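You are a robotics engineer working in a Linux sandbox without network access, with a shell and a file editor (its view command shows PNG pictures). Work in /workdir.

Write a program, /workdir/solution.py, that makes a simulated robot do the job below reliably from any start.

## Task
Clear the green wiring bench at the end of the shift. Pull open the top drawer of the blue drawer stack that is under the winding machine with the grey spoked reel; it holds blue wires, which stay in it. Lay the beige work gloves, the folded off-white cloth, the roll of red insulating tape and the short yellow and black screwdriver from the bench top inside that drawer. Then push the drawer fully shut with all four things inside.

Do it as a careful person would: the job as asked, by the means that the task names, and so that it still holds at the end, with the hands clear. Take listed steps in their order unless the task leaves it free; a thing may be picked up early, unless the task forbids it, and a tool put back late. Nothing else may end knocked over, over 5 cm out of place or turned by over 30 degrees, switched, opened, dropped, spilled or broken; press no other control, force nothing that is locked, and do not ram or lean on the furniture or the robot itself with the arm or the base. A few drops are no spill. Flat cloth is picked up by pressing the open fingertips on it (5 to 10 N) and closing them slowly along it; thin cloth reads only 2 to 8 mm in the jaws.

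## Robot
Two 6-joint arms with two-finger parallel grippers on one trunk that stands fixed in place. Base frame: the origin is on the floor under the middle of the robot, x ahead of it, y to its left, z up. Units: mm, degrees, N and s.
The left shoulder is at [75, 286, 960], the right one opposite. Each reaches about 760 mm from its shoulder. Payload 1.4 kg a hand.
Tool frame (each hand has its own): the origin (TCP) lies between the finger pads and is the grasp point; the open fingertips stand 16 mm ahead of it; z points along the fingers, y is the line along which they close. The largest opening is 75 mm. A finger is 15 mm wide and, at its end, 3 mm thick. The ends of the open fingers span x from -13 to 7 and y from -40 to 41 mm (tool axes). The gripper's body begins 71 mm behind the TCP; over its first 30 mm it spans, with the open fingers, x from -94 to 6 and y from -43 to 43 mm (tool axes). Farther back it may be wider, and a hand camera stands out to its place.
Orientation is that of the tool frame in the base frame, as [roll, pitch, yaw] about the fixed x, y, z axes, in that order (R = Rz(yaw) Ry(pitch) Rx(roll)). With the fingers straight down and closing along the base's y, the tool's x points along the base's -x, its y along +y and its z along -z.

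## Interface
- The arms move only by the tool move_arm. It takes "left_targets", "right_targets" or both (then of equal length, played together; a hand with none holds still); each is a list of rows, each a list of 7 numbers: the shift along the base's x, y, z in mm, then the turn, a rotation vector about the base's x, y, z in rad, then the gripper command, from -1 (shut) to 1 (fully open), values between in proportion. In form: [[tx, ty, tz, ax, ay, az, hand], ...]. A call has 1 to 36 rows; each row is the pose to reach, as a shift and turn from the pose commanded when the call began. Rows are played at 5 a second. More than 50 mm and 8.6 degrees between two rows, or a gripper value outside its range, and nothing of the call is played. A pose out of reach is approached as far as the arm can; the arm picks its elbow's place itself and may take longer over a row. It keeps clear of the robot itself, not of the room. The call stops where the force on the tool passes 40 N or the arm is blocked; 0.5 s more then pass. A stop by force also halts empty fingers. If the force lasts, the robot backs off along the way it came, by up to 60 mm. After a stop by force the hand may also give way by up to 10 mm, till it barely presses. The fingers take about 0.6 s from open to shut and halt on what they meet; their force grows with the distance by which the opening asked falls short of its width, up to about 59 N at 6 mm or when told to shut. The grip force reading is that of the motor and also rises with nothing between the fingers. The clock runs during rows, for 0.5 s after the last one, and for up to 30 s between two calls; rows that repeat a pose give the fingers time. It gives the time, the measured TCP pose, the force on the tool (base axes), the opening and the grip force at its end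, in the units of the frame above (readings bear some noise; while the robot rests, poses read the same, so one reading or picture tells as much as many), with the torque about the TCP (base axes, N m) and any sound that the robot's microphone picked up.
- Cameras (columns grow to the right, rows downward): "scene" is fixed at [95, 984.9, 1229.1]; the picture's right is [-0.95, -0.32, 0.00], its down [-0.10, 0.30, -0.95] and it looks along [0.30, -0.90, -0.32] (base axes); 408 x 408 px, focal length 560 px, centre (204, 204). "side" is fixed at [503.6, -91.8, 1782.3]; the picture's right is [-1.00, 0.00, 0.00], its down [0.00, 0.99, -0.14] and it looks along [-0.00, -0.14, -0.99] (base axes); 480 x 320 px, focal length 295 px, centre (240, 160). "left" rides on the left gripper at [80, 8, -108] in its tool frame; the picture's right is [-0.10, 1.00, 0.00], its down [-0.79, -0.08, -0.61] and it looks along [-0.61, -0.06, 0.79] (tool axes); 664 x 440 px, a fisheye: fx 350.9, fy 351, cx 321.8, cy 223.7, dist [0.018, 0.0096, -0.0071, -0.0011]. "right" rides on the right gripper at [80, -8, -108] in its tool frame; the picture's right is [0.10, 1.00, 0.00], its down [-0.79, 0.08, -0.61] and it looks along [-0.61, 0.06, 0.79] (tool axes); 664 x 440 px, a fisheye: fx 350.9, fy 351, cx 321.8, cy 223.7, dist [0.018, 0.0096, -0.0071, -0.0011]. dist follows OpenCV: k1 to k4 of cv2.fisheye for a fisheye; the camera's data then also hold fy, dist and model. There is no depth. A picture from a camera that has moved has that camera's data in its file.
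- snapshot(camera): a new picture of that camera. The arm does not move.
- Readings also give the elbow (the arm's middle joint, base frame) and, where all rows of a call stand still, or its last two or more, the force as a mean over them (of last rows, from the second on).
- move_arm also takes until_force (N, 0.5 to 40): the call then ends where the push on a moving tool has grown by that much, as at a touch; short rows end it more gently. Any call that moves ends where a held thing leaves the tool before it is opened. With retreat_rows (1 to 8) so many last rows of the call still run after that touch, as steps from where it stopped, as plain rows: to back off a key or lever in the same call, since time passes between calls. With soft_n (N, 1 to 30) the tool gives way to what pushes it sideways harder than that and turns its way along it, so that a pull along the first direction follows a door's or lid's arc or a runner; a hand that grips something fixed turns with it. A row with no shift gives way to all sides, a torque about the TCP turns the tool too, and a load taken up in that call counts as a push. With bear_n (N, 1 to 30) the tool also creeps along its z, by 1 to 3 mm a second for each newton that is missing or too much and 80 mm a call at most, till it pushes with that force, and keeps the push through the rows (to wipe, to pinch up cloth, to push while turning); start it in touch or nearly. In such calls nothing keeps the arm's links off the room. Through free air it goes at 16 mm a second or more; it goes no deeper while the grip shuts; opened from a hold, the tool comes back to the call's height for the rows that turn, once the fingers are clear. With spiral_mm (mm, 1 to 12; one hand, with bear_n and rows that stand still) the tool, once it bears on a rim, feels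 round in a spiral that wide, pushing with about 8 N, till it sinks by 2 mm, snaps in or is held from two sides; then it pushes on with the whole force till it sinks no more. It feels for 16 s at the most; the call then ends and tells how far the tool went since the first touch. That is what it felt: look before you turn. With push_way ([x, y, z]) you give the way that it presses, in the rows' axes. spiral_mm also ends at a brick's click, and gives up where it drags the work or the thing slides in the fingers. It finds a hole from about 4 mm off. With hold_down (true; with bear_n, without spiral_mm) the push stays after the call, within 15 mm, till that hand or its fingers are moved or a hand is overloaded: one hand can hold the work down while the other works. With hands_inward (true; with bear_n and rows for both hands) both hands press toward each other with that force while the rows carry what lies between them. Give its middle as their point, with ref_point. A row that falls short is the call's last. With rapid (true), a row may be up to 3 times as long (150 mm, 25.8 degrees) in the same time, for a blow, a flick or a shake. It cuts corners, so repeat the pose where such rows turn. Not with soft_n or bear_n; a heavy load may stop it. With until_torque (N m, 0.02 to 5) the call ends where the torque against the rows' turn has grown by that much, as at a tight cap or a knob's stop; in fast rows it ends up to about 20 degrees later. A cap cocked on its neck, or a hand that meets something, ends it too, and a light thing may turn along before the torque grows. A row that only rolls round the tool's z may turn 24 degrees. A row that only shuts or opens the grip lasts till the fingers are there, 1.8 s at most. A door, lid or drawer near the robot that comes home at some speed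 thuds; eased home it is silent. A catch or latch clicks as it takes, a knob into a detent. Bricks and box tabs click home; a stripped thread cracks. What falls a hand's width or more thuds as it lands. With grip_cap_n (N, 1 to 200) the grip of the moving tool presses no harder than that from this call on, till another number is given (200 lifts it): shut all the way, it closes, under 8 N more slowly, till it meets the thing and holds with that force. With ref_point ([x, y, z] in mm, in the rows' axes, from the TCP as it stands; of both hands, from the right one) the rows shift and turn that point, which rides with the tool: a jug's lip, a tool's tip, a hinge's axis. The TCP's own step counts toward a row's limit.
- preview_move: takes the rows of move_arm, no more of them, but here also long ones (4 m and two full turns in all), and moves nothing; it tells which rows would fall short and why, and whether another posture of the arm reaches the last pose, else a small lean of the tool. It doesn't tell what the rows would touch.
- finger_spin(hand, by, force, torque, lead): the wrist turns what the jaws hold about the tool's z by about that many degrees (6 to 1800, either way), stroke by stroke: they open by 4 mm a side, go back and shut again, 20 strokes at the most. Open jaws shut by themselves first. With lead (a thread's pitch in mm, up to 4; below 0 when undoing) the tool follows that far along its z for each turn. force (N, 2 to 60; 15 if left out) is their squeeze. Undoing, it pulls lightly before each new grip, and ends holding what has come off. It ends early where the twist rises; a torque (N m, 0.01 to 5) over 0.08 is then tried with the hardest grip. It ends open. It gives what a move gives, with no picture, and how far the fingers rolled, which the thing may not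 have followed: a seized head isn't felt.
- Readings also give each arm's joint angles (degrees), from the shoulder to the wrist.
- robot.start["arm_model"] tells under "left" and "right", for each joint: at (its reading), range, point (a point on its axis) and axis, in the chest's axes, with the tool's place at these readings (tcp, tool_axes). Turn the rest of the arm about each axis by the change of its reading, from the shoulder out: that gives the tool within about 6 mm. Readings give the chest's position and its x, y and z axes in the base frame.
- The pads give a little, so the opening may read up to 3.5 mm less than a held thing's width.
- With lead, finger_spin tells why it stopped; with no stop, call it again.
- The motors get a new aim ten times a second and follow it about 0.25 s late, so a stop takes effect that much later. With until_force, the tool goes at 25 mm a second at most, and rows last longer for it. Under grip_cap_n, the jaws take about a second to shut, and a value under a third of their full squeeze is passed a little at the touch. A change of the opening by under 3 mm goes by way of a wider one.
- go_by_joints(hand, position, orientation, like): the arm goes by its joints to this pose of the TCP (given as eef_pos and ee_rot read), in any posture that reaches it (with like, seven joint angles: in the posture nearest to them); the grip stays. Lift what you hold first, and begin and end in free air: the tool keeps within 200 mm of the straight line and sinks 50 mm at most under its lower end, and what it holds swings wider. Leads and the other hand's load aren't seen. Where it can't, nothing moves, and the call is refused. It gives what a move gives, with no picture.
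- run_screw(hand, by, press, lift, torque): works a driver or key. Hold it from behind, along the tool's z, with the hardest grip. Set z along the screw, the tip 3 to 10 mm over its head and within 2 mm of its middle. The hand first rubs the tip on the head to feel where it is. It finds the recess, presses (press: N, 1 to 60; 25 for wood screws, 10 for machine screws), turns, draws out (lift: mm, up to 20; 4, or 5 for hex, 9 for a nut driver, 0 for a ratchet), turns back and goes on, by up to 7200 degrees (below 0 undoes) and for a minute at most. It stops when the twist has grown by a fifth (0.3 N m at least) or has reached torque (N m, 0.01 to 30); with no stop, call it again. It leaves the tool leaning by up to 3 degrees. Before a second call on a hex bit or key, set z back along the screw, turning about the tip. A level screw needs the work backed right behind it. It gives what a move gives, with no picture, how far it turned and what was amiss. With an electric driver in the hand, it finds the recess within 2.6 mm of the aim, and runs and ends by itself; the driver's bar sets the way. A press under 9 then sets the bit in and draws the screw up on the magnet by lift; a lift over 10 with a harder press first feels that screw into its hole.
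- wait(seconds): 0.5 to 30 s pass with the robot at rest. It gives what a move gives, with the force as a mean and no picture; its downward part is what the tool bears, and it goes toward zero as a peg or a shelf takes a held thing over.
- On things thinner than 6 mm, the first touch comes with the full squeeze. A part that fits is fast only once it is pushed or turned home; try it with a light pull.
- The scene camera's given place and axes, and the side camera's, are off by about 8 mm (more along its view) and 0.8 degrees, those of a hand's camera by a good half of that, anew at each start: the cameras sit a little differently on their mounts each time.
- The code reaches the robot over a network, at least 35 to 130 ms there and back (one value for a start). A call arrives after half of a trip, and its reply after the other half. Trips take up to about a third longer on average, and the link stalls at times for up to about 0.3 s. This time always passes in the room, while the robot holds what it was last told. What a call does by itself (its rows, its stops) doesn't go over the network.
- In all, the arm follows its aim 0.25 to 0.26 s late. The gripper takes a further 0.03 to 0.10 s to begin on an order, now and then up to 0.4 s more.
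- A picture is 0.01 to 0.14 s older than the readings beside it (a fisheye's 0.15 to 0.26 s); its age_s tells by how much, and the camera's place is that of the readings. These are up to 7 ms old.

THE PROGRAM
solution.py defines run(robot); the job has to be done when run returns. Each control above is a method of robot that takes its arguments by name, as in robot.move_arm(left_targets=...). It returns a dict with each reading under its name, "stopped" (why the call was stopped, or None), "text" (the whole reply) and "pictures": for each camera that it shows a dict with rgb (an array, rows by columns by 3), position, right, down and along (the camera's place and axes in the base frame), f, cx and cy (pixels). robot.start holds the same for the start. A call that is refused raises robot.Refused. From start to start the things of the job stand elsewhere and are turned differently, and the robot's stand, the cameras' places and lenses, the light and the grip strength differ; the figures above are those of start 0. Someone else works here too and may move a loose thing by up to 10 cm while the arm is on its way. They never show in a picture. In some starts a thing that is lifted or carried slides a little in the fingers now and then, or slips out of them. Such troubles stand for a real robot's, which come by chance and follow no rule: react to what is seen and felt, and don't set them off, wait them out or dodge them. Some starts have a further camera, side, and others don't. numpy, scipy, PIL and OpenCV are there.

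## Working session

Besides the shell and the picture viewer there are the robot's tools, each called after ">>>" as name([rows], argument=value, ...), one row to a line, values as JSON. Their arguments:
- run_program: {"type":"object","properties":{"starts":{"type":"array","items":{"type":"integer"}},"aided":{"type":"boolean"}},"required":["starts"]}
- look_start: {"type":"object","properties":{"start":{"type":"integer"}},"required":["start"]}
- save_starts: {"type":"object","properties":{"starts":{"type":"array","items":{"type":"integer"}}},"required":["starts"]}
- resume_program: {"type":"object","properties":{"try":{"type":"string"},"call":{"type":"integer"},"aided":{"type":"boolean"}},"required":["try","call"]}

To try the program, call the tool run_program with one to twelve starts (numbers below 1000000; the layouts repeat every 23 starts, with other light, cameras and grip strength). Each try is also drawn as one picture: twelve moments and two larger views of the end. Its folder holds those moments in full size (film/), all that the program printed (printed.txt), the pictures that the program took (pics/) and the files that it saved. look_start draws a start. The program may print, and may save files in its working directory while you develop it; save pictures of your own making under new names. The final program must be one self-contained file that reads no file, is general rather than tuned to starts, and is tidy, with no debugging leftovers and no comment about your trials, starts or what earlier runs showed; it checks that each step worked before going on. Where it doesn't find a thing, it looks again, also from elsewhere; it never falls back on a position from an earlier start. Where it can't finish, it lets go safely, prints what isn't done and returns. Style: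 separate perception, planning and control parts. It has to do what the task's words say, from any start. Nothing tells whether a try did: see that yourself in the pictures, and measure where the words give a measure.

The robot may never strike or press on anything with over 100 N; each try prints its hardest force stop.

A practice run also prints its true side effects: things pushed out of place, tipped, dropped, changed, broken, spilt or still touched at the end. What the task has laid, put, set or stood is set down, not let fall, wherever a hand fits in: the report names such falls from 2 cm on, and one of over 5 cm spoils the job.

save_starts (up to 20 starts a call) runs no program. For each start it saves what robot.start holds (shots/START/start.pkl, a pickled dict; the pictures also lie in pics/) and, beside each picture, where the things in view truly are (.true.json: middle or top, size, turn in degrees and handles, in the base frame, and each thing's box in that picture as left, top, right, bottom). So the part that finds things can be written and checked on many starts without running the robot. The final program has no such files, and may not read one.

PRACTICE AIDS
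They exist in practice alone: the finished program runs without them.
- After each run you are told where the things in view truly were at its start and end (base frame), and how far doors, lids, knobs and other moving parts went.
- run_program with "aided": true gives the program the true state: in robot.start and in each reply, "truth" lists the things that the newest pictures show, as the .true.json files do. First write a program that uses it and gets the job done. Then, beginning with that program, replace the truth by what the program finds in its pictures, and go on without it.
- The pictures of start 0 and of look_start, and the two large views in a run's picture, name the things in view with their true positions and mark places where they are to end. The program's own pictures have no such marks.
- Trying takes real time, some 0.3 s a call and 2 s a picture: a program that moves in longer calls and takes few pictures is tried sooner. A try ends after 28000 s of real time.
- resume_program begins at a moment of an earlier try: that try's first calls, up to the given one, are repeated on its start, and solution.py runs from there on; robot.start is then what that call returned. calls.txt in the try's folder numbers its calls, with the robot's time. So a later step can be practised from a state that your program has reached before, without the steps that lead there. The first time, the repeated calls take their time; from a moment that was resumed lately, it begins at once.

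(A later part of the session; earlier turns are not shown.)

```bash
cd /workdir; cat src/c_plan.py
```

```text
# =============================================================================
# Planning: the arms and the room
# =============================================================================

class Arm:
    """Closed-form kinematics of one arm in the bench frame, for many postures at once.

    A posture holds: the heading of the arm's plane, the slope of the upper arm,
    the bends of elbow and wrist, the wrist's swing out of the plane, the roll.
    """

    def __init__(self, start, side, base):
        model = start["arm_model"][side]
        chest = base @ Pose(np.array(start["chest position"]), np.array(start["chest axes"]).T)
        moving = [i for i, axis in enumerate(model["axis"]) if np.any(axis)]
        points = chest.out(np.array(model["point"])[moving])
        axes = unit(np.array(model["axis"])[moving] @ chest.R.T)
        tool = chest @ Pose(np.array(model["tcp"]), np.array(model["tool_axes"]).T)
        centre = points[5] + axes[5] * ((points[4] - points[5]) @ axes[5])
        self.ahead = bearing(base.R[:, 0])
        self.foot = np.array([*points[0][:2], points[1][2]])
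        self.offset = np.linalg.norm(points[1] - self.foot)
        self.links = np.linalg.norm(np.diff([*points[1:4], centre], axis=0), axis=1)
        self.centre = tool.into(centre)
        self.zeros = np.zeros(6)    # by how much the joints stand beyond their readings
        now = self.posture(tool)
        frames = self.frames(now)
        own_axes = [UP, -frames["across"], frames["across"], frames["across"], frames["swing"], tool.R[:, 2]]
        signs = np.sign(np.sum(axes * own_axes, axis=1))
        play = np.array(model["range"])[moving] - np.array(model["at"])[moving, None]
        self.limits = np.sort(now[:, None] + np.radians(play) * signs[:, None], axis=1)

    def frames(self, q):
        """Joint points and tool pose of postures q."""
        q = np.asarray(q, float)
        out = heading(q[..., 0] + self.ahead)
        across = np.cross(UP, out)
        slopes = q[..., 1:2] - np.cumsum(np.concatenate([0 * q[..., :1], q[..., 2:4]], -1), -1)
        ways = np.cos(slopes)[..., None] * out[..., None, :] + np.sin(slopes)[..., None] * UP
        shoulder = self.foot + self.offset * out
        chain = shoulder[..., None, :] + np.cumsum(ways * self.links[:, None], -2)
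        swing = np.cross(ways[..., 2, :], across)
        z = np.cos(q[..., 4:5]) * ways[..., 2, :] + np.sin(q[..., 4:5]) * across
        x = -np.cos(q[..., 5:]) * swing - np.sin(q[..., 5:]) * np.cross(z, swing)
        R = np.stack([x, np.cross(z, x), z], -1)
        return dict(shoulder=shoulder, elbow=chain[..., 0, :], wrist=chain[..., 1, :], centre=chain[..., 2, :],
                    across=across, swing=swing, p=chain[..., 2, :] - R @ self.centre, R=R)

    def pose(self, q):
        frames = self.frames(q)
        return Pose(frames["p"], frames["R"])

    def postures(self, p, R):
        """Postures for tool poses, and the spare reach (below 0: too far)."""
        centre = p + R @ self.centre - self.foot
        out = heading(bearing(centre))
        across = np.cross(UP, out)
        x, z = np.broadcast_to(R[..., 0], centre.shape), np.broadcast_to(R[..., 2], centre.shape)
        sideways = np.clip(np.sum(z * across, -1), -1, 1)
        way = unit(z - sideways[..., None] * across)
        wrist = centre - self.links[2] * way - self.offset * out
        r, h = np.sum(wrist * out, -1), wrist[..., 2]
        upper, fore = self.links[:2]
        bend = np.arccos(np.clip((r * r + h * h - upper ** 2 - fore ** 2) / (2 * upper * fore), -1, 1))
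        slope = np.arctan2(h, r) + np.arctan2(fore * np.sin(bend), upper + fore * np.cos(bend))
        pitch = wrap(slope - bend - np.arctan2(way[..., 2], np.sum(way * out, -1)))
        swing = np.cross(way, across)
        roll = np.arctan2(-np.sum(x * np.cross(z, swing), -1), -np.sum(x * swing, -1))
        q = np.stack([wrap(bearing(centre) - self.ahead), slope, bend, pitch, np.arcsin(sideways), roll], -1)
        return q, upper + fore - np.hypot(r, h) * (1 + self.zeros[2] * np.tan(bend / 2) / 2)

    def posture(self, pose):
        return self.postures(pose.p, pose.R)[0]

    def jacobian(self, pose):
        """How the tool turns and shifts with each joint, at a pose."""
        f = self.frames(self.posture(pose) + 1e-4 * np.eye(7, 6, -1))
        return np.hstack([turn_vector(f["R"][1:] @ f["R"][0].T), f["p"][1:] - f["p"][0]]).T / 1e-4

    def joint_room(self, q):
        """The least angle to a joint's end; the straight elbow does not count as one."""
        q = q - self.zeros
        room = np.minimum(q - self.limits[:, 0], self.limits[:, 1] - q)
        room[..., 2] = self.limits[2, 1] - q[..., 2]
        return room.min(-1)

    def distance(self, points):
        """Level distance from the arm's first axis."""
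        return np.linalg.norm((points - self.foot)[..., :2], axis=-1)

    def balls(self, q, opening=FULL_OPENING, load=NO_LOAD):
        """Balls (x, y, z, radius) that cover the arm, what hangs in the hand, and the hand."""
        f = self.frames(q)
        rise = np.cross(unit(f["wrist"] - f["elbow"]), f["across"])
        parts = [(f["shoulder"] + k * (f["elbow"] - f["shoulder"]), 48) for k in (0.5, 0.75, 1)]
        parts += [(f["elbow"] + k * (f["wrist"] - f["elbow"]) + 45 * (1 - k) ** 0.5 * rise, 42)
                  for k in (0.15, 0.4, 0.6, 0.8, 1)]
        parts += [(f["centre"], 42), (f["centre"] + 40 * f["swing"], 38)]
        parts += [(f["p"] + ball[:3], ball[3]) for ball in load]
        parts += [(f["p"] + f["R"] @ ball[:3], ball[3]) for ball in hand_balls(opening)]
        return np.stack([np.concatenate([c, np.full_like(c[..., :1], r)], -1) for c, r in parts], -2)


def hand_balls(opening):
    """Balls in the tool frame that cover gripper and camera; the six of the fingers' ends come last."""
    body = [(x, y, -84, 14) for x in (-82, -44, -6) for y in (-31, 0, 31)]
    body += [(-44, 0, -120, 38), (88, 0, -116, 22), (50, 0, -118, 12), (15, 0, -120, 12)]
    finger = [(-70, 12, -68, 11), (-40, 14, -60, 14), (-8, 14, -60, 14), (-22, 9, -38, 12),
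              (-4, 9, -32, 10), (-4, 5, -10, 8), (-2, 2, 12, 4)]
    return np.array(body + [(x, side * (opening / 2 + y), z, r) for x, y, z, r in finger for side in (-1, 1)], float)


def signed_distance(beyond):
    return np.linalg.norm(np.maximum(beyond, 0), axis=-1) + np.minimum(beyond.max(-1), 0)


def box_distance(points, box):
    return signed_distance(np.maximum(np.array(box[0::2]) - points, points - np.array(box[1::2])))


def reel_distance(points, reel):
    x, z, radius, back, front = reel
    return signed_distance(np.stack([np.hypot(points[..., 0] - x, points[..., 2] - z) - radius,
                                     np.maximum(back - points[..., 1], points[..., 1] - front)], -1))


@dataclass
class Room:
    """What an arm has to keep clear of."""
    base: Pose                  # the robot's base frame
    drawn: float                # how far the drawer is out; may be one value for each posture
    drawer: list                # boxes round its parts when it is shut
    things: list                # boxes round the loose things
    other_arm: np.ndarray       # balls

    def gaps(self, balls):
        """For each ball, the gap to the nearest obstacle."""
        points = balls[..., :3]
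        in_drawer = points - np.asarray(self.drawn)[..., None, None] * OUT
        in_base = self.base.into(points)
        gaps = [box_distance(points, box) for box in FURNITURE + MACHINES + self.things]
        gaps += [reel_distance(points, reel) for reel in REELS]
        gaps += [box_distance(in_drawer, box) for box in self.drawer]
        gaps += [box_distance(in_base, box) for box in TRUNK]
        gaps += [np.linalg.norm(points - ball[:3], axis=-1) - ball[3] for ball in self.other_arm]
        return np.min(gaps, 0) - balls[..., 3]

    def clearance(self, arm, q, opening, load=NO_LOAD, tips_back=np.zeros(3)):
        """For each posture, the least gap to the room and from the hand to its own upper arm.

        Fingers that are meant to touch are judged as if they stood tips_back away.
        """
        balls = arm.balls(q, opening, load)
        balls[..., -6:, :3] += tips_back
        upper, hand = balls[..., :3, None, :], balls[..., None, 10:, :]
        own = np.linalg.norm(upper[..., :3] - hand[..., :3], axis=-1) - upper[..., 3] - hand[..., 3]
        gaps = self.gaps(balls)
        gaps[..., -6:] *= 2             # the fingertips' place is known best
        gaps[..., :10] -= 5             # that of the arm's links least
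        return np.minimum(gaps.min(-1), own.min((-1, -2)) + 15)


def travel(a, b):
    return np.linalg.norm((b - a) * JOINT_WEIGHTS, axis=-1)


def between(a, b, step=15.0):
    return np.linspace(a, b, int(travel(a, b) / step) + 2)


def find_route(room, arm, start, goal, opening, load, margin=35.0):
    """Postures that lead from start to goal through free air, or None."""
    ends = np.array([start, goal])
    end_gaps = room.clearance(arm, ends, opening, load)

    def free(q):
        near_ends = end_gaps - 3 + 0.1 * travel(q[:, None], ends)
        return room.clearance(arm, q, opening, load) >= np.minimum(margin, near_ends.min(1))

    def linked(a, b):
        return free(between(a, b)).all()

    if linked(start, goal):
        return [start, goal]
    raised = [arm.posture(arm.pose(q).shifted(height * UP)) for height in (80, 160, 240) for q in ends]
    rng = np.random.default_rng(0)
    for spread in (50, 100, 200, 320):
        nodes = start + rng.random((240, 1)) * (goal - start)
        nodes = nodes + rng.normal(size=nodes.shape) * spread / JOINT_WEIGHTS * [1, 1, 1, 0.6, 0.25, 0.3]
        nodes = np.vstack([raised, nodes])
        nodes = nodes[(arm.joint_room(nodes) > 0.1) & (nodes[:, 2] > 0.35)]
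        nodes = nodes[free(nodes)]
        nodes = nodes[np.argsort(travel(start, nodes) + travel(nodes, goal))][:40]
        firsts, lasts = [], []
        for node in nodes:
            from_start, to_goal = linked(start, node), linked(node, goal)
            if from_start and to_goal:
                return [start, node, goal]
            firsts += [node] * int(from_start)
            lasts += [node] * int(to_goal)
        pairs = sorted(itertools.product(firsts, lasts),
                       key=lambda n: travel(start, n[0]) + travel(*n) + travel(n[1], goal))
        for first, last in pairs[:40]:
            if linked(first, last):
                return [start, first, last, goal]
    return find_route(room, arm, start, goal, opening, load, margin - 12) if margin > 20 else None
```

```bash
cd /workdir; cat src/c2_moves.py; cat src/d_control.py
```

```text
# =============================================================================
# Planning: the moves of the job
# =============================================================================

HOVER = 35.0        # how far over a thing the last look at it is taken
# How to drag each thing: how far from its middle the fingers may press, the penalty for that,
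# the height they press at, and the distance from the arm within which it can be grasped.
FETCHES = {"tape": ((0, 8, 16, 24), (0, 1, 3, 5), 12, 590), "screwdriver": ((-42, -35), (0, 2), 2, 590),
           "cloth": ((25, 35, 45, 53), (0, 0.3, 1, 2), 6, 620)}
SHUNNED = {"gloves": 0.5, "cloth": 0.8, "wires": 1.0, "tape": 3.0, "screwdriver": 3.0}      # as ground for others


@dataclass
class Plan:
    """Key poses of the tool for one move."""
    poses: list
    cost: float


def shortfall(value, wanted):
    return np.maximum(1 - value / wanted, 0) ** 2


def cheapest(room, arm, points, axes, cost, opening, tips_back, load=NO_LOAD, least_gap=8.0, spare=(20, 50)):
    """The best of many candidates that the arm can do, or None.

    points and axes hold a list of key poses; each has a value for every candidate.
    An arm that is nearly stretched moves roughly; spare tells how much reach must and should be left.
    """
    p = np.stack([np.broadcast_to(point, (len(cost), 3)) for point in points], 1)
    R = np.stack([np.broadcast_to(one, (len(cost), 3, 3)) for one in axes], 1)
    q, left = arm.postures(p, R)
    left, joints = left.min(1), arm.joint_room(q).min(1)
    cost = cost + 4 * shortfall(joints, 0.35) + 3 * shortfall(left - spare[1] + 30, 30)
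    order = np.array([i for i in np.argsort(cost) if joints[i] > 0.05 and left[i] > spare[0]], int)
    keys = np.arange(len(points))
    blend = np.maximum(1 - np.abs(np.arange(0, keys[-1] + 0.1, 0.25)[:, None] - keys), 0)
    drawn = blend @ np.broadcast_to(room.drawn, keys.shape)
    best = None
    for some in np.split(order, np.r_[60, 200, 500:len(order):1000]):
        if not len(some) or best and cost[some[0]] > best.cost:
            break
        q = arm.postures(blend @ p[some], tool_axes(blend @ R[some, ..., 2], blend @ R[some, ..., 1]))[0]
        states, index = np.unique(np.c_[np.vstack(q), np.tile(drawn, len(q))].round(5), axis=0, return_inverse=True)
        gaps = replace(room, drawn=states[:, 6]).clearance(arm, states[:, :6], opening, load, tips_back)
        gaps = gaps[index].reshape(len(some), -1).min(1)
        total = np.where(gaps >= least_gap, cost[some] + 8 * shortfall(gaps, 35), np.inf)
        if total.min() < (best.cost if best else np.inf):
            i = some[np.argmin(total)]
            best = Plan([Pose(*pose) for pose in zip(p[i], R[i])], total.min())
    return best


def feasible(room, arm, pose, opening):
    """Whether the fingers can be set down at a pose."""
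    return bool(cheapest(room, arm, [pose.p], [pose.R], np.zeros(1), opening, 13 * UP, least_gap=2, spare=(4, 0)))


def plan_escape(room, arm, pose, opening):
    """A short step, backward if that can be, that gets the hand out of a tight place."""
    shifts = 45 * unit(np.stack(grid(*[(-1, -0.5, 0, 0.5, 1)] * 3), -1))
    return cheapest(room, arm, [pose.p + shifts / 2, pose.p + shifts], [pose.R] * 2, shifts @ pose.R[:, 2] / 15,
                    opening, 0 * UP, least_gap=-25, spare=(5, 0))


def sideways(swing, tilt, flip):
    """Orientations that point into the bench and close across a bar that runs along it."""
    way = np.stack([np.sin(swing), -np.cos(swing) * np.cos(tilt), -np.cos(swing) * np.sin(tilt)], -1)
    return tool_axes(way, flip[:, None] * np.cross(way, ALONG))


def tips_over(point, axes, height):
    """TCP positions that put the fingers' ends over a point, their lowest corner at a height."""
    corner = 10 * np.abs(axes[..., 2, 0])
    return point * [1, 1, 0] + (height + corner)[..., None] * UP - axes @ TIP


def plan_drawer(room, arm, goal=0):
    """Key poses at the handle: well clear of it, before it, on it from where it is until it is out by goal,
    and before it again. Pressing it home takes some more reach."""
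    x, swing, tilt, more, flip, lift = grid((-35, 0, 35), degrees(-45, 45, 15), degrees(10, 59, 7),
                                            degrees(0, 50, 10), (-1, 1), (60, 30, 0) if room.drawn > 100 else [0])
    stations = room.drawn + np.array([0, 0, 0, 0.5, 1, 1]) * (goal - room.drawn)
    axes = [sideways(swing, tilt + more * y / max(*stations, PULLS[-1]), flip) for y in stations]
    points = [x[:, None] * ALONG + y * OUT + HANDLE * UP for y in stations]
    for end in (0, 1, -1):
        points[end] = points[end] - np.interp(stations[end], (0, 200), (55, 40)) * axes[end][..., 2]
    points[0] = points[0] + lift[:, None] * UP
    cost = 1.5 * swing ** 2 + (x / 70) ** 2 + 3 * (tilt - 0.4) ** 2 + more ** 2 + (lift.max() - lift) / 20
    return cheapest(replace(room, drawn=stations), arm, points, axes, cost, 20, 0 * UP,
                    least_gap=4 if goal else 2, spare=(20, 50) if goal else (10, 66))


def plan_pull(room, arm):
    """The plan that draws the drawer out far, but not so far that the arm gets into a tight place."""
    best = None
    for goal in PULLS:
        penalty = (PULLS[0] - goal) / 15
        plan = plan_drawer(room, arm, goal) if not best or penalty < best.cost else None
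        if plan and (not best or plan.cost + penalty < best.cost):
            best = Plan(plan.poses, plan.cost + penalty)
    return best


def handle_opening(pose):
    """The steeper the tool, the less room its inner finger has behind the handle."""
    return float(np.interp(-pose.R[2, 2], (0.7, 0.92), (56, 36)))


def overhang(gloves):
    """The point near the middle of the gloves where they stand out farthest toward the bench's edge."""
    points = trace(np.vstack([gloves.outline, gloves.outline[:1]]))
    points = points[np.abs(points[:, 0] - gloves.middle[0]) < 17]
    return points[np.argmax(points[:, 1])]


def plan_gloves(room, arm, gloves, wires):
    """Key poses that take the gloves by their overhang and lay them at the drawer's back.

    They are: before the gloves, on them, lifted, carried along, carried out, lowered past the
    bench's edge, standing on the floor, laid down, drawn back from under them, and clear.
    """
    swing, tilt, flip, carry, steep, place, back, gap = grid(
        degrees(-30, 30, 10), degrees(2, 14, 3), (-1, 1), degrees(5, 45, 10), degrees(42, 58, 8),
        (25, 40), (45, 33), (40, 25, 12))
    askew = wrap(bearing(gloves.axis), np.pi)
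    level = sideways(swing, tilt, flip)
    carried, hanging = (sideways(swing - askew, slope, flip) for slope in (carry, steep))
    on = np.array([overhang(gloves)[0], EDGE + 18, TOP + 13])
    x = (place + (on - gloves.middle) @ heading(askew))[:, None] * ALONG
    high = -10 * OUT + (TOP + 175) * UP
    out = x + (EDGE + gap + GLOVES_SPAN * np.cos(steep))[:, None] * OUT
    y = np.clip(wires[2] - 105, 18, 50)
    down = x + [0, y + 30, 653]
    points = [on - back[:, None] * level[..., 2], on, on[0] * ALONG + high, x + high, out + 935 * UP, out + 835 * UP,
              x + [0, y, 750], down, down + 20 * OUT - 10 * hanging[..., 2],
              down + 20 * OUT - 60 * hanging[..., 2] + 110 * UP]
    axes = [level, level, sideways(swing, (tilt + carry) / 2, flip), carried] + [hanging] * 6
    cost = 3 * swing ** 2 + 20 * (tilt - 0.09) ** 2 + carry ** 2 + 2 * (steep - 0.73)
    cost += (40 - place) / 50 + (45 - back) / 20 + 3 * shortfall(gap, 40)
    return cheapest(room, arm, points, axes, cost, 62, 14 * OUT, least_gap=2, spare=(10, 50))


def from_above(on, axes, back):
    """TCP positions on the way to some: where the camera has them in view, just over them, and on them."""
    return [on + HOVER * UP - back[:, None] * axes[..., 2], on + HOVER * UP, on]


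def plan_grasp(room, arm, thing, tilt):
    """Key poses that lead round a small thing from above; the fingers close across it, if it is long."""
    long = thing.shape.symmetry > 0
    azimuths = bearing(thing.axis) + np.array([0, np.pi]) if long else degrees(0, 350, 10)
    azimuth, side, back = grid(azimuths, degrees(-15, 15, 5) if long else [0], (70, 120))
    axes = turn(side[:, None] * heading(azimuth)) @ leaning(azimuth, tilt)
    opening = grasp_opening(thing)
    on = tips_over(thing.middle + 7 * axes[..., 2], axes, TOP + opening / 2 * np.abs(axes[:, 2, 1]))
    cost = 3 * (np.abs(tilt) - 0.3) ** 2 + 40 * side ** 2 - back / 100 + 1.2
    return cheapest(room, arm, from_above(on, axes, back), [axes] * 3, cost, opening, 13 * UP)


def grasp_opening(thing):
    return min(np.ptp(thing.shape.corners[:, 1]) + 24, FULL_OPENING)


def plan_pinch(room, arm, cloth):
    """Key poses that lead on to an edge of the cloth from above, with the outer finger a little lower."""
    side, along, tilt, flip, back = grid(range(4), (-25, -12, 0, 12, 25), degrees(-30, 30, 7.5), (-1, 1), (70, 120))
    first, second = cloth.outline[side.astype(int)], cloth.outline[side.astype(int) - 1]
    edge = unit(second - first)
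    outward = np.cross(UP, edge)
    way = edge * np.sin(tilt)[:, None] - UP * np.cos(tilt)[:, None] - 0.09 * outward
    axes = tool_axes(way, flip[:, None] * outward)
    on = tips_over((first + second) / 2 + along[:, None] * edge - 11 * outward, axes, TOP + 3)
    cost = 4 * tilt ** 2 + (along / 35) ** 2 + 1.5 * (1 - outward[:, 1]) - back / 100 + 1.2
    return cheapest(room, arm, from_above(on, axes, back), [axes] * 3, cost, FULL_OPENING, 10 * UP)


def plan_drag(room, arm, thing, spots, penalties, shifts):
    """Key poses that set the shut fingers on one of some spots and slide a thing by one of some shifts."""
    sweeps = thing.outline + 5 * UP + np.linspace(0, 1, 7)[:, None, None, None] * shifts[:, None]
    gaps = np.min([box_distance(sweeps, box) for box in MACHINES + room.things], 0).min(-1)
    shifts = shifts[np.all(gaps >= np.minimum(gaps[0] - 1, 4), 0)]
    if not len(shifts):
        return None
    shifts = shifts[np.argsort(np.linalg.norm(shifts, axis=1))[:6]]
    spot, shift, aside, tilt, roll = grid(range(len(spots)), range(len(shifts)), degrees(-20, 20, 10),
                                          degrees(15, 65, 5), np.radians([-105, -90, -75, 0, 75, 90, 105]))
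    spots, penalties, shifts = spots[spot.astype(int)], penalties[spot.astype(int)], shifts[shift.astype(int)]
    axes = leaning(bearing(spots - arm.foot) + aside, tilt, roll)
    on = tips_over(spots, axes, spots[:, 2])
    cost = 3 * tilt ** 2 + penalties + np.linalg.norm(shifts, axis=1) / 60
    points = from_above(on, axes, np.full(len(on), 100)) + [on + shifts, on + shifts + 60 * UP]
    return cheapest(room, arm, points, [axes] * 5, cost, 0, 10 * UP, least_gap=3, spare=(6, 44))


def plan_fetch(room, arm, name, thing):
    """A drag that brings a thing that is too far for a grasp toward the arm."""
    offsets, penalties, height, reach = FETCHES[name]
    spots = thing.middle + np.outer(offsets, unit((arm.foot - thing.middle) * [1, 1, 0])) + height * UP
    shifts = level_grid((-240, 240, -40, 240), 0, 20).reshape(-1, 3)
    near = arm.distance(thing.middle + shifts) < min(reach, arm.distance(thing.middle) - 30)
    shifts = shifts[near & (thing.middle[1] + shifts[:, 1] < EDGE - 40)]
    return plan_drag(room, arm, thing, spots, np.array(penalties), shifts)


def plan_nudge(room, arm, gloves):
    """A drag that makes the gloves stand out over the bench's edge."""
    shifts = np.outer((0, -30, 30), ALONG) + (EDGE + 19 - overhang(gloves)[1]) * OUT
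    return plan_drag(room, arm, gloves, gloves.middle + 24 * UP[None], np.zeros(1), shifts)


def crowding(spots, radius, laid):
    """How much a disc at each spot would lie on what is in the drawer."""
    return sum(SHUNNED[name] * np.clip(1 - box_distance(spots, (*box[:4], 0, 2 * TOP)) / radius, 0, 1.5)
               for name, box in laid.items())


def plan_set_down(room, arm, thing, grip, laid, leeway=0.0):
    """Key poses over and on a free spot of the drawer for a thing that was gripped at the pose grip.

    A plan that is made well ahead needs some leeway.
    """
    x, y, spin, lean = grid(np.arange(-150, 151, 20), np.arange(30, room.drawn - 90, 15),
                            degrees(0, 345, 15), degrees(-16, 16, 16))
    on = np.stack([x, y, grip.p[2] - TOP + FLOOR + 20 * np.abs(lean)], -1)
    spins = turn((spin[:, None] - bearing(grip.R[:, 1])) * UP)
    axes = spins @ grip.R @ turn(lean[:, None] * OUT)
    fits = arm.postures(on, axes)[1] > 0
    on, spins, axes, lean = on[fits], spins[fits], axes[fits], lean[fits]
    outline = np.vstack([trace(thing.outline - thing.middle, step=25), np.outer((-30, 0, 30), grip.R[:, 1])])
    spots = on[:, None] + outline @ np.swapaxes(spins, 1, 2)
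    margin = -box_distance(spots, open_floor(room.drawn)).max(1)
    crowded = crowding(spots, 20, laid)
    cost = 2 * crowded.mean(1) + crowded.max(1) + 20 * shortfall(margin, 22) + 12 * lean ** 2
    return cheapest(room, arm, [on + (TOP + 55 - FLOOR) * UP, on], [axes] * 2, cost, FULL_OPENING, 10 * UP,
                    least_gap=8 + leeway, spare=(12 + leeway, 50))


def plan_transfer(room, arm, thing, laid):
    """The grasp that is best together with the setting down that can follow it."""
    grasps = [plan_grasp(room, arm, thing, tilt) for tilt in degrees(-35, 35, 7)]
    best = None
    for grasp in sorted(filter(None, grasps), key=lambda plan: plan.cost):
        if best and grasp.cost + 1.5 > best.cost:
            break
        set_down = plan_set_down(room, arm, thing, grasp.poses[-1], laid, 5)
        if set_down and (not best or grasp.cost + set_down.cost < best.cost):
            best = Plan(grasp.poses, grasp.cost + set_down.cost)
    return best


def plan_spread(room, arm, grip, laid):
    """Key poses that lay the hanging cloth flat: high, its end on the ground, half way, and down."""
    x, y, angle, flip, tilt, more = grid(np.arange(-130, 111, 15), np.arange(50, room.drawn - 120, 25),
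                                         degrees(0, 330, 30), (-1, 1), degrees(0, 40, 5), degrees(0, 15, 15))
    middle, forward = np.stack([x, y, np.full_like(x, FLOOR + 26)], -1), heading(angle)
    upper, lower = (tool_axes(leaning(bearing(middle - arm.foot), slope)[..., 2], flip[:, None] * forward)
                    for slope in (tilt + more, tilt))
    end = middle - forward * HANG / 2
    points = [middle + (HANG + 139) * UP, end + HANG * UP,
              end + 0.6 * HANG * (forward + UP), end + 0.9 * HANG * forward + 25 * UP]
    cost = crowding(middle, 70, {name: box for name, box in laid.items() if name != "gloves"})
    if "gloves" in laid:    # on them it leaves most of the floor free
        cost += np.linalg.norm((middle - box_middle(laid["gloves"]))[:, :2], axis=1) / 40
    cost += 2 * (np.sum(lower[..., 2] * forward, 1) + 0.26) ** 2 + more + 0.5 * np.sin(2 * angle) ** 2
    cost += 5 * (upper[:, 2, 0] - grip.R[2, 0]) ** 2
    return cheapest(room, arm, points, [upper, upper, lower, lower], cost, 40, 10 * UP, least_gap=4, spare=(10, 50))


def plan_passage(room, arm, start, goal, point, opening, load):
    """A pose at a point that lies well on the way between two postures."""
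    azimuth, tilt, roll = grid(degrees(0, 330, 30), degrees(0, 45, 15), degrees(0, 345, 15))
    axes = leaning(azimuth, tilt, roll)
    q = arm.postures(point, axes)[0]
    return cheapest(room, arm, [point], [axes], (travel(start, q) + travel(q, goal)) / 60, opening, 0 * UP, load)


def clear_of_fingers(rays):
    """Whether some directions from a hand's camera, in tool axes, show in its picture past the open fingers."""
    pitch, aside = np.arctan2(-rays[..., 0], rays[..., 2]), np.abs(rays[..., 1])
    return (pitch > 0.08) & (aside < 0.68) & ((pitch < 0.52) | (aside < 0.18) & (pitch < 0.95))


def plan_view(room, arm, area, height, near, used=()):
    """A pose close to the posture near from which the hand's camera sees a level area, away from used places."""
    targets = np.stack(grid(np.linspace(*area[:2], 6), np.linspace(*area[2:4], 5), [height + 5]), -1)
    azimuth, tilt, distance, roll = grid(degrees(0, 330, 30), degrees(5, 53, 16), (260, 330, 400, 480),
                                         degrees(0, 345, 15))
    sights = leaning(azimuth, tilt, roll)
    eyes = targets.mean(0) - distance[:, None] * sights[..., 2]
    axes = sights @ turn(0.32 * OUT)
    points = eyes - axes @ CAMERA
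    seen = clear_of_fingers(unit(targets - eyes[:, None]) @ axes)
    seen &= ~hidden(targets + 0 * eyes[:, None], eyes[:, None], bench_solids(room.drawn))
    cost = 10 * (1 - seen.mean(1)) + 2 * tilt ** 2 + distance / 400 + travel(near, arm.postures(points, axes)[0]) / 500
    cost += sum(10 * shortfall(np.linalg.norm(points - place, axis=1), 200) for place in used)
    return cheapest(room, arm, [points], [axes], cost, FULL_OPENING, 0 * UP, least_gap=25)


# =============================================================================
# Control
# =============================================================================

class Hand:
    """One arm with its gripper. Poses are in the bench frame.

    aim is where the tool is told to be, pose where it is: as read, and mended by what its camera has
    found to be amiss with the readings. Of that, the joints' zeros hold everywhere; the remnant holds
    near the last look, and doubt grows to 1 as the hand goes away from there.
    """
    MAX_ROWS = 36

    def __init__(self, robot, side, base, readings):
        self.robot, self.side, self.base = robot, side, base
        self.arm = Arm(robot.start, side, base)
        self.width = FULL_OPENING
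        self.held, self.load, self.least_opening = None, NO_LOAD, 0.0
        self.missed = set()     # what it has failed to grip
        self.zeros_covariance, self.remnant, self.doubt = ZEROS_SPREAD @ ZEROS_SPREAD.T, np.zeros(6), 1.0
        self.note(readings)
        self.aim = self.pose

    def note(self, readings):
        self.read = self.base @ read_tool(readings, self.side)
        self.opening = readings[f"{self.side}_opening"]
        self.force = self.base.R @ readings[f"{self.side}_ft_force"]

    def error(self, pose):
        """The move from the tool's reading to the tool, near a pose."""
        return self.arm.jacobian(pose) @ self.arm.zeros + self.remnant

    @property
    def pose(self):
        return self.read.moved(self.error(self.read))

    @property
    def posture(self):
        return self.arm.posture(self.read) + self.arm.zeros

    @property
    def spread(self):
        """How far the pose may still be off."""
        jacobian = self.arm.jacobian(self.read)
        return self.doubt * np.linalg.cholesky(jacobian @ self.zeros_covariance @ jacobian.T + REMNANT_SPREAD ** 2)

    def mend(self, error, learn):
        """Take the pose to be off by a further move. A good look from a new place tells of the zeros, too."""
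        self.remnant = self.remnant + error
        if learn and self.doubt == 1:
            jacobian = self.arm.jacobian(self.read)
            gain = self.zeros_covariance @ jacobian.T @ np.linalg.inv(self.spread @ self.spread.T)
            self.zeros_covariance -= gain @ jacobian @ self.zeros_covariance
            self.arm.zeros += gain @ self.remnant
            self.remnant -= jacobian @ gain @ self.remnant
        self.aim, self.doubt = self.pose, 0.5

    def play(self, poses, widths=None, **options):
        """Run through poses, a row each."""
        widths = [self.width] * len(poses) if widths is None else widths
        for first in range(0, len(poses), self.MAX_ROWS):
            part, before = slice(first, first + self.MAX_ROWS), self.posture
            start, *goals = (pose.moved(-self.error(pose)) for pose in [self.aim, *poses[part]])
            rows = [[*(goal.p - start.p) @ self.base.R, *turn_vector(goal.R @ start.R.T) @ self.base.R,
                     2 * width / FULL_OPENING - 1] for goal, width in zip(goals, widths[part])]
            reply = self.robot.move_arm(**{f"{self.side}_targets": np.round(rows, 5).tolist()}, **options)
            self.note(reply)
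            self.aim, self.width = poses[part][-1], widths[part][-1]
            self.doubt = min(self.doubt + travel(before, self.posture) / 500, 1.0)
            stopped, short = reply["stopped"], any("out of reach" in key for key in reply)
            if short and self.pose.gap(self.aim)[0] > 40:
                stopped = stopped or "it cannot go that way"
            if stopped or short:
                self.aim = self.pose
            if self.held and self.opening < self.least_opening:
                name, self.held, self.load = self.held, None, NO_LOAD
                raise Setback(f"the {name} slipped from the fingers")
            if stopped:
                raise Setback(f"the {self.side} arm was stopped: {stopped}")

    def along(self, goals, step=20.0, **options):
        """Go in straight lines through some poses."""
        poses = [self.aim]
        for goal in goals:
            start = poses[-1]
            distance, angle = start.gap(goal)
            count = int(max(distance / step, angle / 0.09)) + 1
            poses += [start.toward(goal, (i + 1) / count) for i in range(count)]
        self.play(poses[1:], **options)

    def shift(self, shift, step=20.0, **options):
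        self.along([self.aim.shifted(shift)], step, **options)

    def press(self, way, free, most, due=None, give=5.5, step=7.0):
        """Go along way until the tool stands against something. Returns by how much it is held back, or 0.

        Friction swamps light forces, so a touch is told from how far the tool trails its aim. The
        first stretch is free of touch. Short of the point where the touch is due, it takes more
        to tell one from a joint that sticks.
        """
        self.shift(free * way, 8.0 if free < 60 else 14.0)
        trails, force = [(self.aim.p - self.pose.p) @ way], self.force
        for _ in range(int(np.ceil((most - free) / step))):
            off, goal = self.pose.p - self.aim.p, self.aim.shifted(step * way)
            if not self.held:
                self.aim = self.aim.shifted((off - (off @ way) * way) / 2)
            self.along([goal], 9.0 if step > 5 else 3.0)
            trails.append((self.aim.p - self.pose.p) @ way)
            held_back, stalls = trails[-1] - min(trails[-4:]), trails[-1] - trails[-2] > 0.7 * step
            early = due is not None and (due - self.pose.p) @ way > 8
            if stalls and held_back > (2.6 * step if early else give) or (force - self.force) @ way > 11:
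                return max(held_back, 1.0)
        return 0.0

    def follow(self, route, step=35.0):
        """Go along a route of postures, easing in and out."""
        self.remnant, self.doubt = np.zeros(6), 1.0
        self.aim = self.pose
        f = self.arm.frames(np.vstack([between(a, b, 3.0) for a, b in zip(route, route[1:])]))
        turns = np.linalg.norm(turn_vector(f["R"][1:] @ np.swapaxes(f["R"][:-1], 1, 2)), axis=1)
        shifts = np.linalg.norm(np.diff(f["p"], axis=0), axis=1)
        rows = np.r_[0, np.cumsum(np.maximum(shifts / step, turns / 0.11))]
        speeds = np.ones(int(rows[-1]) + 2)
        speeds[[0, -1]] = 0.5
        marks = np.searchsorted(rows, np.cumsum(speeds) / speeds.sum() * rows[-1]).clip(0, len(rows) - 1)
        self.play([Pose(f["p"][i], f["R"][i]) for i in marks])

    def settle(self, goal, tolerance=1.5, tries=2):
        """Take up what the soft joints leave between the aim and the pose."""
        for _ in range(tries):
            distance, angle = self.pose.gap(goal)
            if distance < tolerance and angle < 0.02:
                break
            self.aim = self.pose
            self.along([goal])
        self.aim = goal

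    def set_width(self, width, rows=2):
        if width != self.width:
            self.play([self.aim] * rows, [width] * rows)

    def grip(self, name, force, rows=5):
        """Shut the fingers on a thing with a force at the most, and check that they hold it."""
        widths = np.linspace(self.width, 0, rows) if rows > 5 else np.zeros(rows)
        self.play([self.aim] * rows, list(widths), grip_cap_n=force)
        self.least_opening, most = GRIPS[name]
        if not self.least_opening < self.opening < most:
            self.missed.add(name)
            raise Setback(f"the fingers did not get the {name}")
        self.held, self.least_opening = name, 0.6 * self.least_opening

    def let_go(self, width):
        self.held, self.load = None, NO_LOAD
        self.set_width(min(width, FULL_OPENING), 3)


def read_tool(reply, side):
    rotation = Rotation.from_euler("xyz", reply[f"{side}_ee_rot"], degrees=True)
    return Pose(np.array(reply[f"{side}_eef_pos"]), rotation.as_matrix())
```

```bash
cd /workdir; cat src/e_job.py
```

```text
class Worker:
    """Both arms and the cameras, with what is known of the bench: how to go about and to look."""

    def __init__(self, robot):
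        self.robot, self.eyes = robot, Eyes(robot)
        self.drawn = 0.0        # how far the drawer is out
        self.things = {}        # on the bench, as last seen
        self.laid = {}          # boxes round what lies in the drawer
        self.base, readings = self.find_base()
        self.hands = [Hand(robot, side, self.base, readings) for side in SIDES]
        self.working = self.hands[0]

    def find_base(self):
        """Where the robot stands. If that does not show, the hands are raised and turned for other views."""
        readings, shots = self.robot.start, self.robot.start["pictures"]
        for _ in range(3):
            base = self.eyes.find_base(shots, readings)
            if base:
                return base, readings
            rows = [[0, 0, 10 * i, 0, 0, 0.1 * i, 1] for i in range(1, 5)]
            readings = self.robot.move_arm(left_targets=rows, right_targets=rows)
            shots = {name: self.eyes.shoot(name) for name in shots}
        raise Failure("the bench and its drawers were not found")

    def other(self, hand):
        return self.hands[hand is self.hands[0]]

    def room(self, hand, without=None, alone=False):
        """The obstacles for a hand; alone, with the other one at rest."""
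        other = self.other(hand)
        return Room(self.base, self.drawn, DRAWER + [ROUND_HANDLE] * (without != "handle"),
                    [thing.box for name, thing in self.things.items() if name != without],
                    other.arm.balls(REST[other.side] if alone else other.posture))

    def choose(self, planner, without=None, hands=None):
        """The hand with the best plan and its key poses, or two Nones. The other hand goes to rest."""
        plans = [(hand, planner(self.room(hand, without, alone=True), hand)) for hand in hands or self.hands]
        plans = [(hand, plan) for hand, plan in plans if plan]
        if not plans:
            return None, None
        hand, plan = min(plans, key=lambda pair: pair[1].cost + 0.5 * (pair[0] is not self.working))
        self.rest(self.other(hand))
        self.working = hand
        return hand, plan.poses

    def rest(self, hand):
        if travel(hand.posture, REST[hand.side]) > 60:
            self.working = hand
            self.go(hand, hand.arm.pose(REST[hand.side]))

    def go(self, hand, *poses):
        """Go through free air by way of some poses."""
        room, route = self.room(hand), [hand.posture]
        for pose in poses:
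            leg = find_route(room, hand.arm, route[-1], hand.arm.posture(pose), hand.opening, hand.load)
            if leg is None:
                raise Setback(f"there is no free way for the {hand.side} arm")
            route += leg[1:]
        hand.follow(route)

    def back_off(self):
        """Set down whatever the working hand holds, on the bench or in the drawer, and draw the hand back."""
        hand = self.working
        if hand.held in THINGS:
            x, y, z = hand.pose.p
            ground = TOP if y < EDGE - 30 else FLOOR
            if ground == FLOOR:
                middle = box_middle(open_floor(self.drawn))
                hand.along([Pose(np.array([np.clip(x, -120, 120), level, z]), hand.aim.R) for level in (y, middle[1])])
            free = z - ground - {"gloves": GLOVES_SPAN, "cloth": HANG}.get(hand.held, 60)
            with contextlib.suppress(Setback):
                hand.shift(hand.press(-UP, max(free, 7), z - ground, give=8) * UP)
        hand.let_go(max(hand.opening + 14, 36))
        room = self.room(hand)
        plan = plan_escape(room, hand.arm, hand.pose, hand.opening)
        if plan and room.clearance(hand.arm, hand.posture, hand.opening) < 60:
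            hand.play(plan.poses)

    def look(self, hand, drawer_doubt=5.0):
        """Take a picture with a hand's camera, and mend by it the hand's pose and how far the drawer is out."""
        picture = self.eyes.hand_picture(hand.side, self.eyes.shoot(hand.side), hand.pose, hand.opening, hand.spread)
        move, fits = align([picture], borders_of(bench_bodies(self.drawn)), bench_solids(self.drawn),
                           (0, drawer_doubt * (self.drawn > 0), 0))
        if fits.sum() < 20:
            picture.error = np.zeros(6)
        else:
            hand.mend(picture.error, learn=fits.sum() > 130 and not hand.held)
            self.drawn += move[1]
        return picture

    def sight(self, picture, names):
        """Note where a picture shows some things on the bench. Returns the names of those that it shows."""
        found = []
        for name in names:
            solids = bench_solids(self.drawn)
            solids += [thing.box for other, thing in self.things.items() if other == "gloves" != name]
            thing = find_thing(picture, name, solids)
            if not thing and name in self.things:
                thing = track_thing(picture, self.things[name], solids)
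            if thing:
                self.things[name] = thing
                found.append(name)
        return found

    def view(self, area, height, used=None, hands=None, near=None):
        """A picture of a level area, taken away from the used places; its own is added to them."""
        used = [] if used is None else used
        hand, poses = self.choose(lambda room, hand: plan_view(
            room, hand.arm, area, height, hand.posture if near is None else near, used), hands=hands)
        if not hand:
            raise Setback("no hand can get a view")
        used.append(poses[0].p)
        self.go(hand, poses[0])
        hand.set_width(FULL_OPENING)
        return self.look(hand)

    def search_bench(self, *names, rounds=2):
        """Look for things where they last were and then all over the bench. Returns whether all were found."""
        areas = [box_round(self.things.pop(name).middle[None], 130) for name in names if name in self.things]
        used = []
        for area in areas + rounds * BENCH_AREAS:
            self.sight(self.view(area, TOP, used), [name for name in THINGS if name not in {**self.laid, **self.things}])
            if all(name in self.things for name in names):
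                return True
        return False

    def search_drawer(self, name, views):
        """A box round a thing in the drawer, or None if a number of views do not show it."""
        used = []
        for _ in range(views):
            box = find_in_drawer(self.view(open_floor(self.drawn, 30), FLOOR, used), name, self.drawn)
            if box:
                return box
        return None


# =============================================================================
# The job
# =============================================================================

class Job(Worker):
    def __init__(self, robot):
        super().__init__(robot)
        self.taken = set()      # what has left the bench; if it gets lost, it may be anywhere

    def do(self):
        """Do the job. Returns what is not done."""
        if not self.attempt(self.open_drawer, 4):
            return ["the drawer is not open, and nothing is laid in it"]
        self.attempt(lambda: self.search_bench(*THINGS, rounds=1), 2)
        for name in 2 * THINGS:     # one thing may be in the way of another
            if name not in self.laid:
                self.attempt(self.put_away, 8, name)
        missing = [f"not in the drawer: the {name}" for name in THINGS if name not in self.laid]
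        if missing or not self.attempt(self.shut_drawer, 4):
            missing.append("the drawer is not shut")
        for hand in self.hands:
            self.attempt(self.rest, 2, hand)
        return missing

    def attempt(self, step, tries, *arguments):
        """Do a step, again after each setback. Returns whether it was done."""
        for _ in range(tries):
            try:
                step(*arguments)
                return True
            except Failure as failure:
                print(failure)
                return False
            except (Setback, self.robot.Refused) as setback:
                print(setback)
                with contextlib.suppress(Setback):
                    self.back_off()
        return False

    # ---- the drawer

    def take_handle(self, planner):
        """Grip the handle. Returns the hand, and its poses half way and at the end of the drawer's move."""
        hand, poses = self.choose(lambda room, hand: planner(room, hand.arm), "handle")
        if not hand:
            raise Failure("the drawer's handle is out of reach")
        planned = self.drawn
        clear, before, on, half, end, _ = poses
        self.go(hand, clear)
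        hand.set_width(handle_opening(before))
        self.look(hand)
        hand.along([before.shifted((self.drawn - planned) * OUT)], 12)
        hand.settle(hand.aim, tries=1)
        self.look(hand)
        on = on.shifted((self.drawn - planned) * OUT)
        hand.along([on], 8)
        hand.settle(on)
        hand.grip("handle", 30)
        return hand, half, end

    @contextlib.contextmanager
    def moving_drawer(self, hand):
        """Keep track of the drawer while a hand moves it; then let go of the handle and look."""
        lead = hand.pose.p[1] - self.drawn
        try:
            yield
        finally:
            self.drawn = max(hand.pose.p[1] - lead, AJAR)
        on = hand.pose
        hand.let_go(min(handle_opening(on), 42))
        hand.settle(on, 4, 1)
        hand.along([on.backed(58)], 15)
        self.look(hand, 10)

    def open_drawer(self):
        if self.drawn < PULLS[-1] - 25:
            hand, half, end = self.take_handle(plan_pull)
            with self.moving_drawer(hand):
                hand.along([half, end], 14)
                lag = (end.p[1] - hand.pose.p[1]) * OUT
                hand.shift(lag)
                hand.shift(-lag)
        wires = self.search_drawer("wires", 3)
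        if self.drawn < PULLS[-1] - 25 or not wires:
            raise Setback("the drawer with the blue wires is not open")
        self.laid["wires"] = wires

    def shut_drawer(self):
        """Push the drawer in, ease it home until it stands, and see that it is shut."""
        hand, half, end = self.take_handle(plan_drawer)
        with self.moving_drawer(hand):
            if self.drawn > 80:
                hand.along([half, end.shifted(30 * OUT)], 14)
            left = hand.aim.p[1] - end.p[1]
            pressed = hand.press(-OUT, min(left / 2, 10), left + 50, give=6.5, step=3)
        if not pressed or self.drawn > 4:
            self.drawn = max(self.drawn, AJAR)
            raise Setback("the drawer is not fully shut")
        self.drawn = 0.0

    # ---- the things

    def put_away(self, name):
        """Take a thing from the bench, lay it in the drawer, and see that it is there."""
        box = self.search_drawer(name, 1) if name in self.taken else None
        self.taken.discard(name)
        if not box:
            if name not in self.things and not self.search_bench(name):
                self.taken.add(name)
                raise Failure(f"the {name} was not found")
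            box = {"gloves": self.lay_gloves, "cloth": self.lay_cloth}.get(name, self.lay_small)(name)
            if not self.search_drawer(name, 3):
                raise Setback(f"the {name} does not show in the drawer")
        self.laid[name] = box

    def lifted(self, name):
        self.taken.add(name)
        return self.things.pop(name)

    def close_in(self, hand, name, width, far, over, on):
        """Come over a thing, following it as it is seen. Returns where the pose on it has got to."""
        planned = self.things[name]
        self.go(hand, far)
        hand.set_width(width, 3)
        for _ in range(2):
            if not self.sight(self.look(hand), [name]):
                self.search_bench(name)
                raise Setback(f"the {name} is not where it was")
            goal, below = (self.things[name].follow(planned, pose) for pose in (over, on))
            distance, angle = goal.gap(over)
            if distance > 30 or angle > 0.45 or not feasible(self.room(hand, name), hand.arm, below, hand.opening):
                raise Setback(f"the {name} has moved")
            hand.along([goal])
            hand.settle(goal)
        return below

    def drag(self, name, planner):
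        """Slide a thing over the bench with the shut fingers, and look where it has got to."""
        hand, poses = self.choose(planner, name)
        if not hand:
            raise Failure(f"the {name} is out of reach")
        far, over, on, end, _ = poses
        hand.press(-UP, HOVER - 14, HOVER + 45, self.close_in(hand, name, 0, far, over, on).p)
        hand.shift(end.p - on.p, 8)
        self.things[name] = replace(self.things[name], pose=self.things[name].pose.shifted(end.p - on.p))
        hand.shift(60 * UP)
        self.search_bench(name)

    def reach(self, name, planner):
        """The hand and the key poses that take a thing from above; it is dragged nearer if need be."""
        for _ in range(4):
            if name not in self.things:
                raise Setback(f"the {name} is not where it was")
            thing = self.things[name]
            hand, poses = self.choose(lambda room, hand: planner(room, hand.arm, thing), name)
            if hand:
                return hand, poses
            self.drag(name, lambda room, hand: plan_fetch(room, hand.arm, name, thing))
        raise Failure(f"the {name} is out of reach")

    def come_down(self, hand, name, poses):
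        """Bring the open fingers down on the bench at a thing. Returns their pose and how far they are pressed."""
        on = self.close_in(hand, name, grasp_opening(self.things[name]), *poses)
        pressed = hand.press(-UP, HOVER - 14, HOVER + 45, on.p)
        if hand.pose.p[2] > on.p[2] + 11:
            raise Setback(f"the fingers did not get down at the {name}")
        return on, pressed

    def deliver(self, hand, step, *arguments):
        """Do a step with what is held; after a setback that leaves it in the fingers, lift it and try again."""
        for _ in range(3):
            try:
                return step(hand, *arguments)
            except Setback as setback:
                if not hand.held:
                    raise
                print(setback)
                hand.shift(max(TOP + 60 - hand.pose.p[2], 20) * UP, 10)
        return step(hand, *arguments)

    def carry(self, hand, goal):
        """Take what is held to a pose over the drawer, keeping over the bench or the drawer."""
        height = TOP + 40 - min(hand.load[:, 2] - hand.load[:, 3])
        corner = np.array([np.clip(hand.pose.p[0], -170, 170), EDGE - 30, height])
        plan = plan_passage(self.room(hand), hand.arm, hand.posture, hand.arm.posture(goal), corner,
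                            hand.opening, hand.load)
        self.go(hand, *(plan.poses if plan else []), goal)
        self.look(hand)
        hand.settle(goal, 4, 1)

    def lay_gloves(self, name):
        def planner(room, hand):
            return plan_gloves(room, hand.arm, self.things[name], self.laid["wires"])

        hand, poses = self.choose(planner, name)
        if hand:
            picture = self.view(self.things[name].box, TOP, hands=[hand], near=hand.arm.posture(poses[0]))
            if not self.sight(picture, [name]) and not self.search_bench(name):
                raise Failure("the gloves were not found")
        gloves = self.things[name]
        if overhang(gloves)[1] < EDGE + (12 if any(name in hand.missed for hand in self.hands) else 0):
            self.drag(name, lambda room, hand: plan_nudge(room, hand.arm, gloves))
            raise Setback("the gloves had to be drawn to the edge")
        hand, poses = self.choose(planner, name)
        if not hand:
            raise Failure("the gloves are out of reach")
        before, on, lifted, along, out, low, standing, down, back, clear = poses
        self.go(hand, before)
        hand.set_width(62)
        if not still_there(self.look(hand), gloves, bench_solids(self.drawn)):
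            raise Setback("the gloves have moved")
        hand.settle(before)
        distance = before.gap(on)[0]
        pressed = hand.press(unit(on.p - before.p), distance - 17, distance + 25, on.p, give=3, step=3.5)
        free = hand.pose.p[1] + 1.5 - 18 * on.R[2, 2]      # the lower finger closes up past the bench's edge
        hand.shift(pressed * OUT)
        hand.settle(Pose(np.array([on.p[0], free, on.p[2]]), on.R), tries=3)
        hand.grip(name, 200)
        self.lifted(name)
        hand.along([hand.aim.shifted(25 * UP), lifted], 10)
        hand.along([along], 16)
        self.deliver(hand, self.stand_gloves, out, low, standing)
        start, parts = hand.aim, np.linspace(0, 1, 15)[1:]
        hand.held = None        # they slide from the opening fingers as these go down
        hand.play([start.toward(down, part).shifted(12 * np.sin(np.pi * part) * OUT) for part in parts],
                  list(30 + 36 * parts))
        hand.along([back], 5)
        hand.along([clear])
        x = down.p[0] - on.p[0] + gloves.middle[0]
        return x - 135, x + 130, down.p[1] - 110, down.p[1] + 40, FLOOR, FLOOR + 26

    @staticmethod
    def stand_gloves(hand, out, low, standing):
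        """Lower the gloves past the bench's edge until their far side stands on the drawer's floor."""
        for poses in ([out], [low, standing.shifted(20 * UP)]):
            hand.along(poses, 14)
            hand.settle(poses[-1], 6, 1)
        hand.shift(-25 * UP, 7)
        if hand.pose.gap(standing)[0] > 22:
            raise Setback("the gloves did not get down into the drawer")

    def lay_cloth(self, name):
        hand, poses = self.reach(name, plan_pinch)
        grip, _ = self.come_down(hand, name, poses)
        hand.shift(-6 * UP, 5)
        hand.grip(name, 200, rows=12)
        hand.load = np.array([[0, 0, -30, 45.0], [0, 0, -80, 45]])
        self.lifted(name)
        hand.along([hand.aim.shifted(shift) for shift in (40 * UP, 110 * UP + 10 * OUT, 160 * UP + 50 * OUT)], 12)
        return self.deliver(hand, self.spread, grip)

    def spread(self, hand, grip):
        """Lay the hanging cloth flat in the drawer. Returns a box round it."""
        plan = plan_spread(self.room(hand), hand.arm, grip, self.laid)
        if not plan:
            raise Setback("there is no place for the cloth")
        high, touching, half, down = plan.poses
        self.carry(hand, high)
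        hand.along([touching], 15)
        hand.along([half, down], 10)
        hand.let_go(40)
        forward = unit((down.p - touching.p) * [1, 1, 0])
        hand.along([hand.aim.shifted(40 * UP + 10 * forward), half.shifted(130 * UP)], 15)
        return box_round((touching.p + down.p)[None] / 2, 70)

    def lay_small(self, name):
        hand, poses = self.reach(name, lambda room, arm, thing: plan_transfer(room, arm, thing, self.laid))
        grip, pressed = self.come_down(hand, name, poses)
        hand.shift((pressed + 2) * UP)
        hand.grip(name, 25)
        hand.load = np.array([[0, 0, -5, 32.0]])
        thing = self.lifted(name)
        hand.shift(60 * UP, 12)
        return self.deliver(hand, self.set_down, thing, grip, dict(self.laid))

    def set_down(self, hand, thing, grip, shunned):
        """Set a small thing down in the drawer, away from what is shunned. Returns a box round it."""
        plan = plan_set_down(self.room(hand), hand.arm, thing, grip, shunned)
        if not plan:
            raise Setback(f"there is no place for the {hand.held}")
        over, on = plan.poses
        box = box_round(on.p + (thing.outline - thing.middle) @ (on.R @ grip.R.T).T)
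        self.carry(hand, over)
        shunned[hand.held] = box
        depth = over.p[2] - on.p[2]
        pressed = hand.press(-UP, depth - 65, depth + 30, give=8)
        if hand.pose.p[2] > on.p[2] + 55:
            raise Setback(f"the {hand.held} did not get down into the drawer")
        hand.shift(0.7 * pressed * UP)
        hand.let_go(hand.opening + 16)
        hand.shift(40 * UP, 8)
        hand.along([over])
        return box


def run(robot):
    try:
        missing = Job(robot).do()
    except Failure as failure:
        missing = [str(failure)]
    print("Not done: " + "; ".join(missing) if missing else "The bench is cleared and the drawer is shut.")
```

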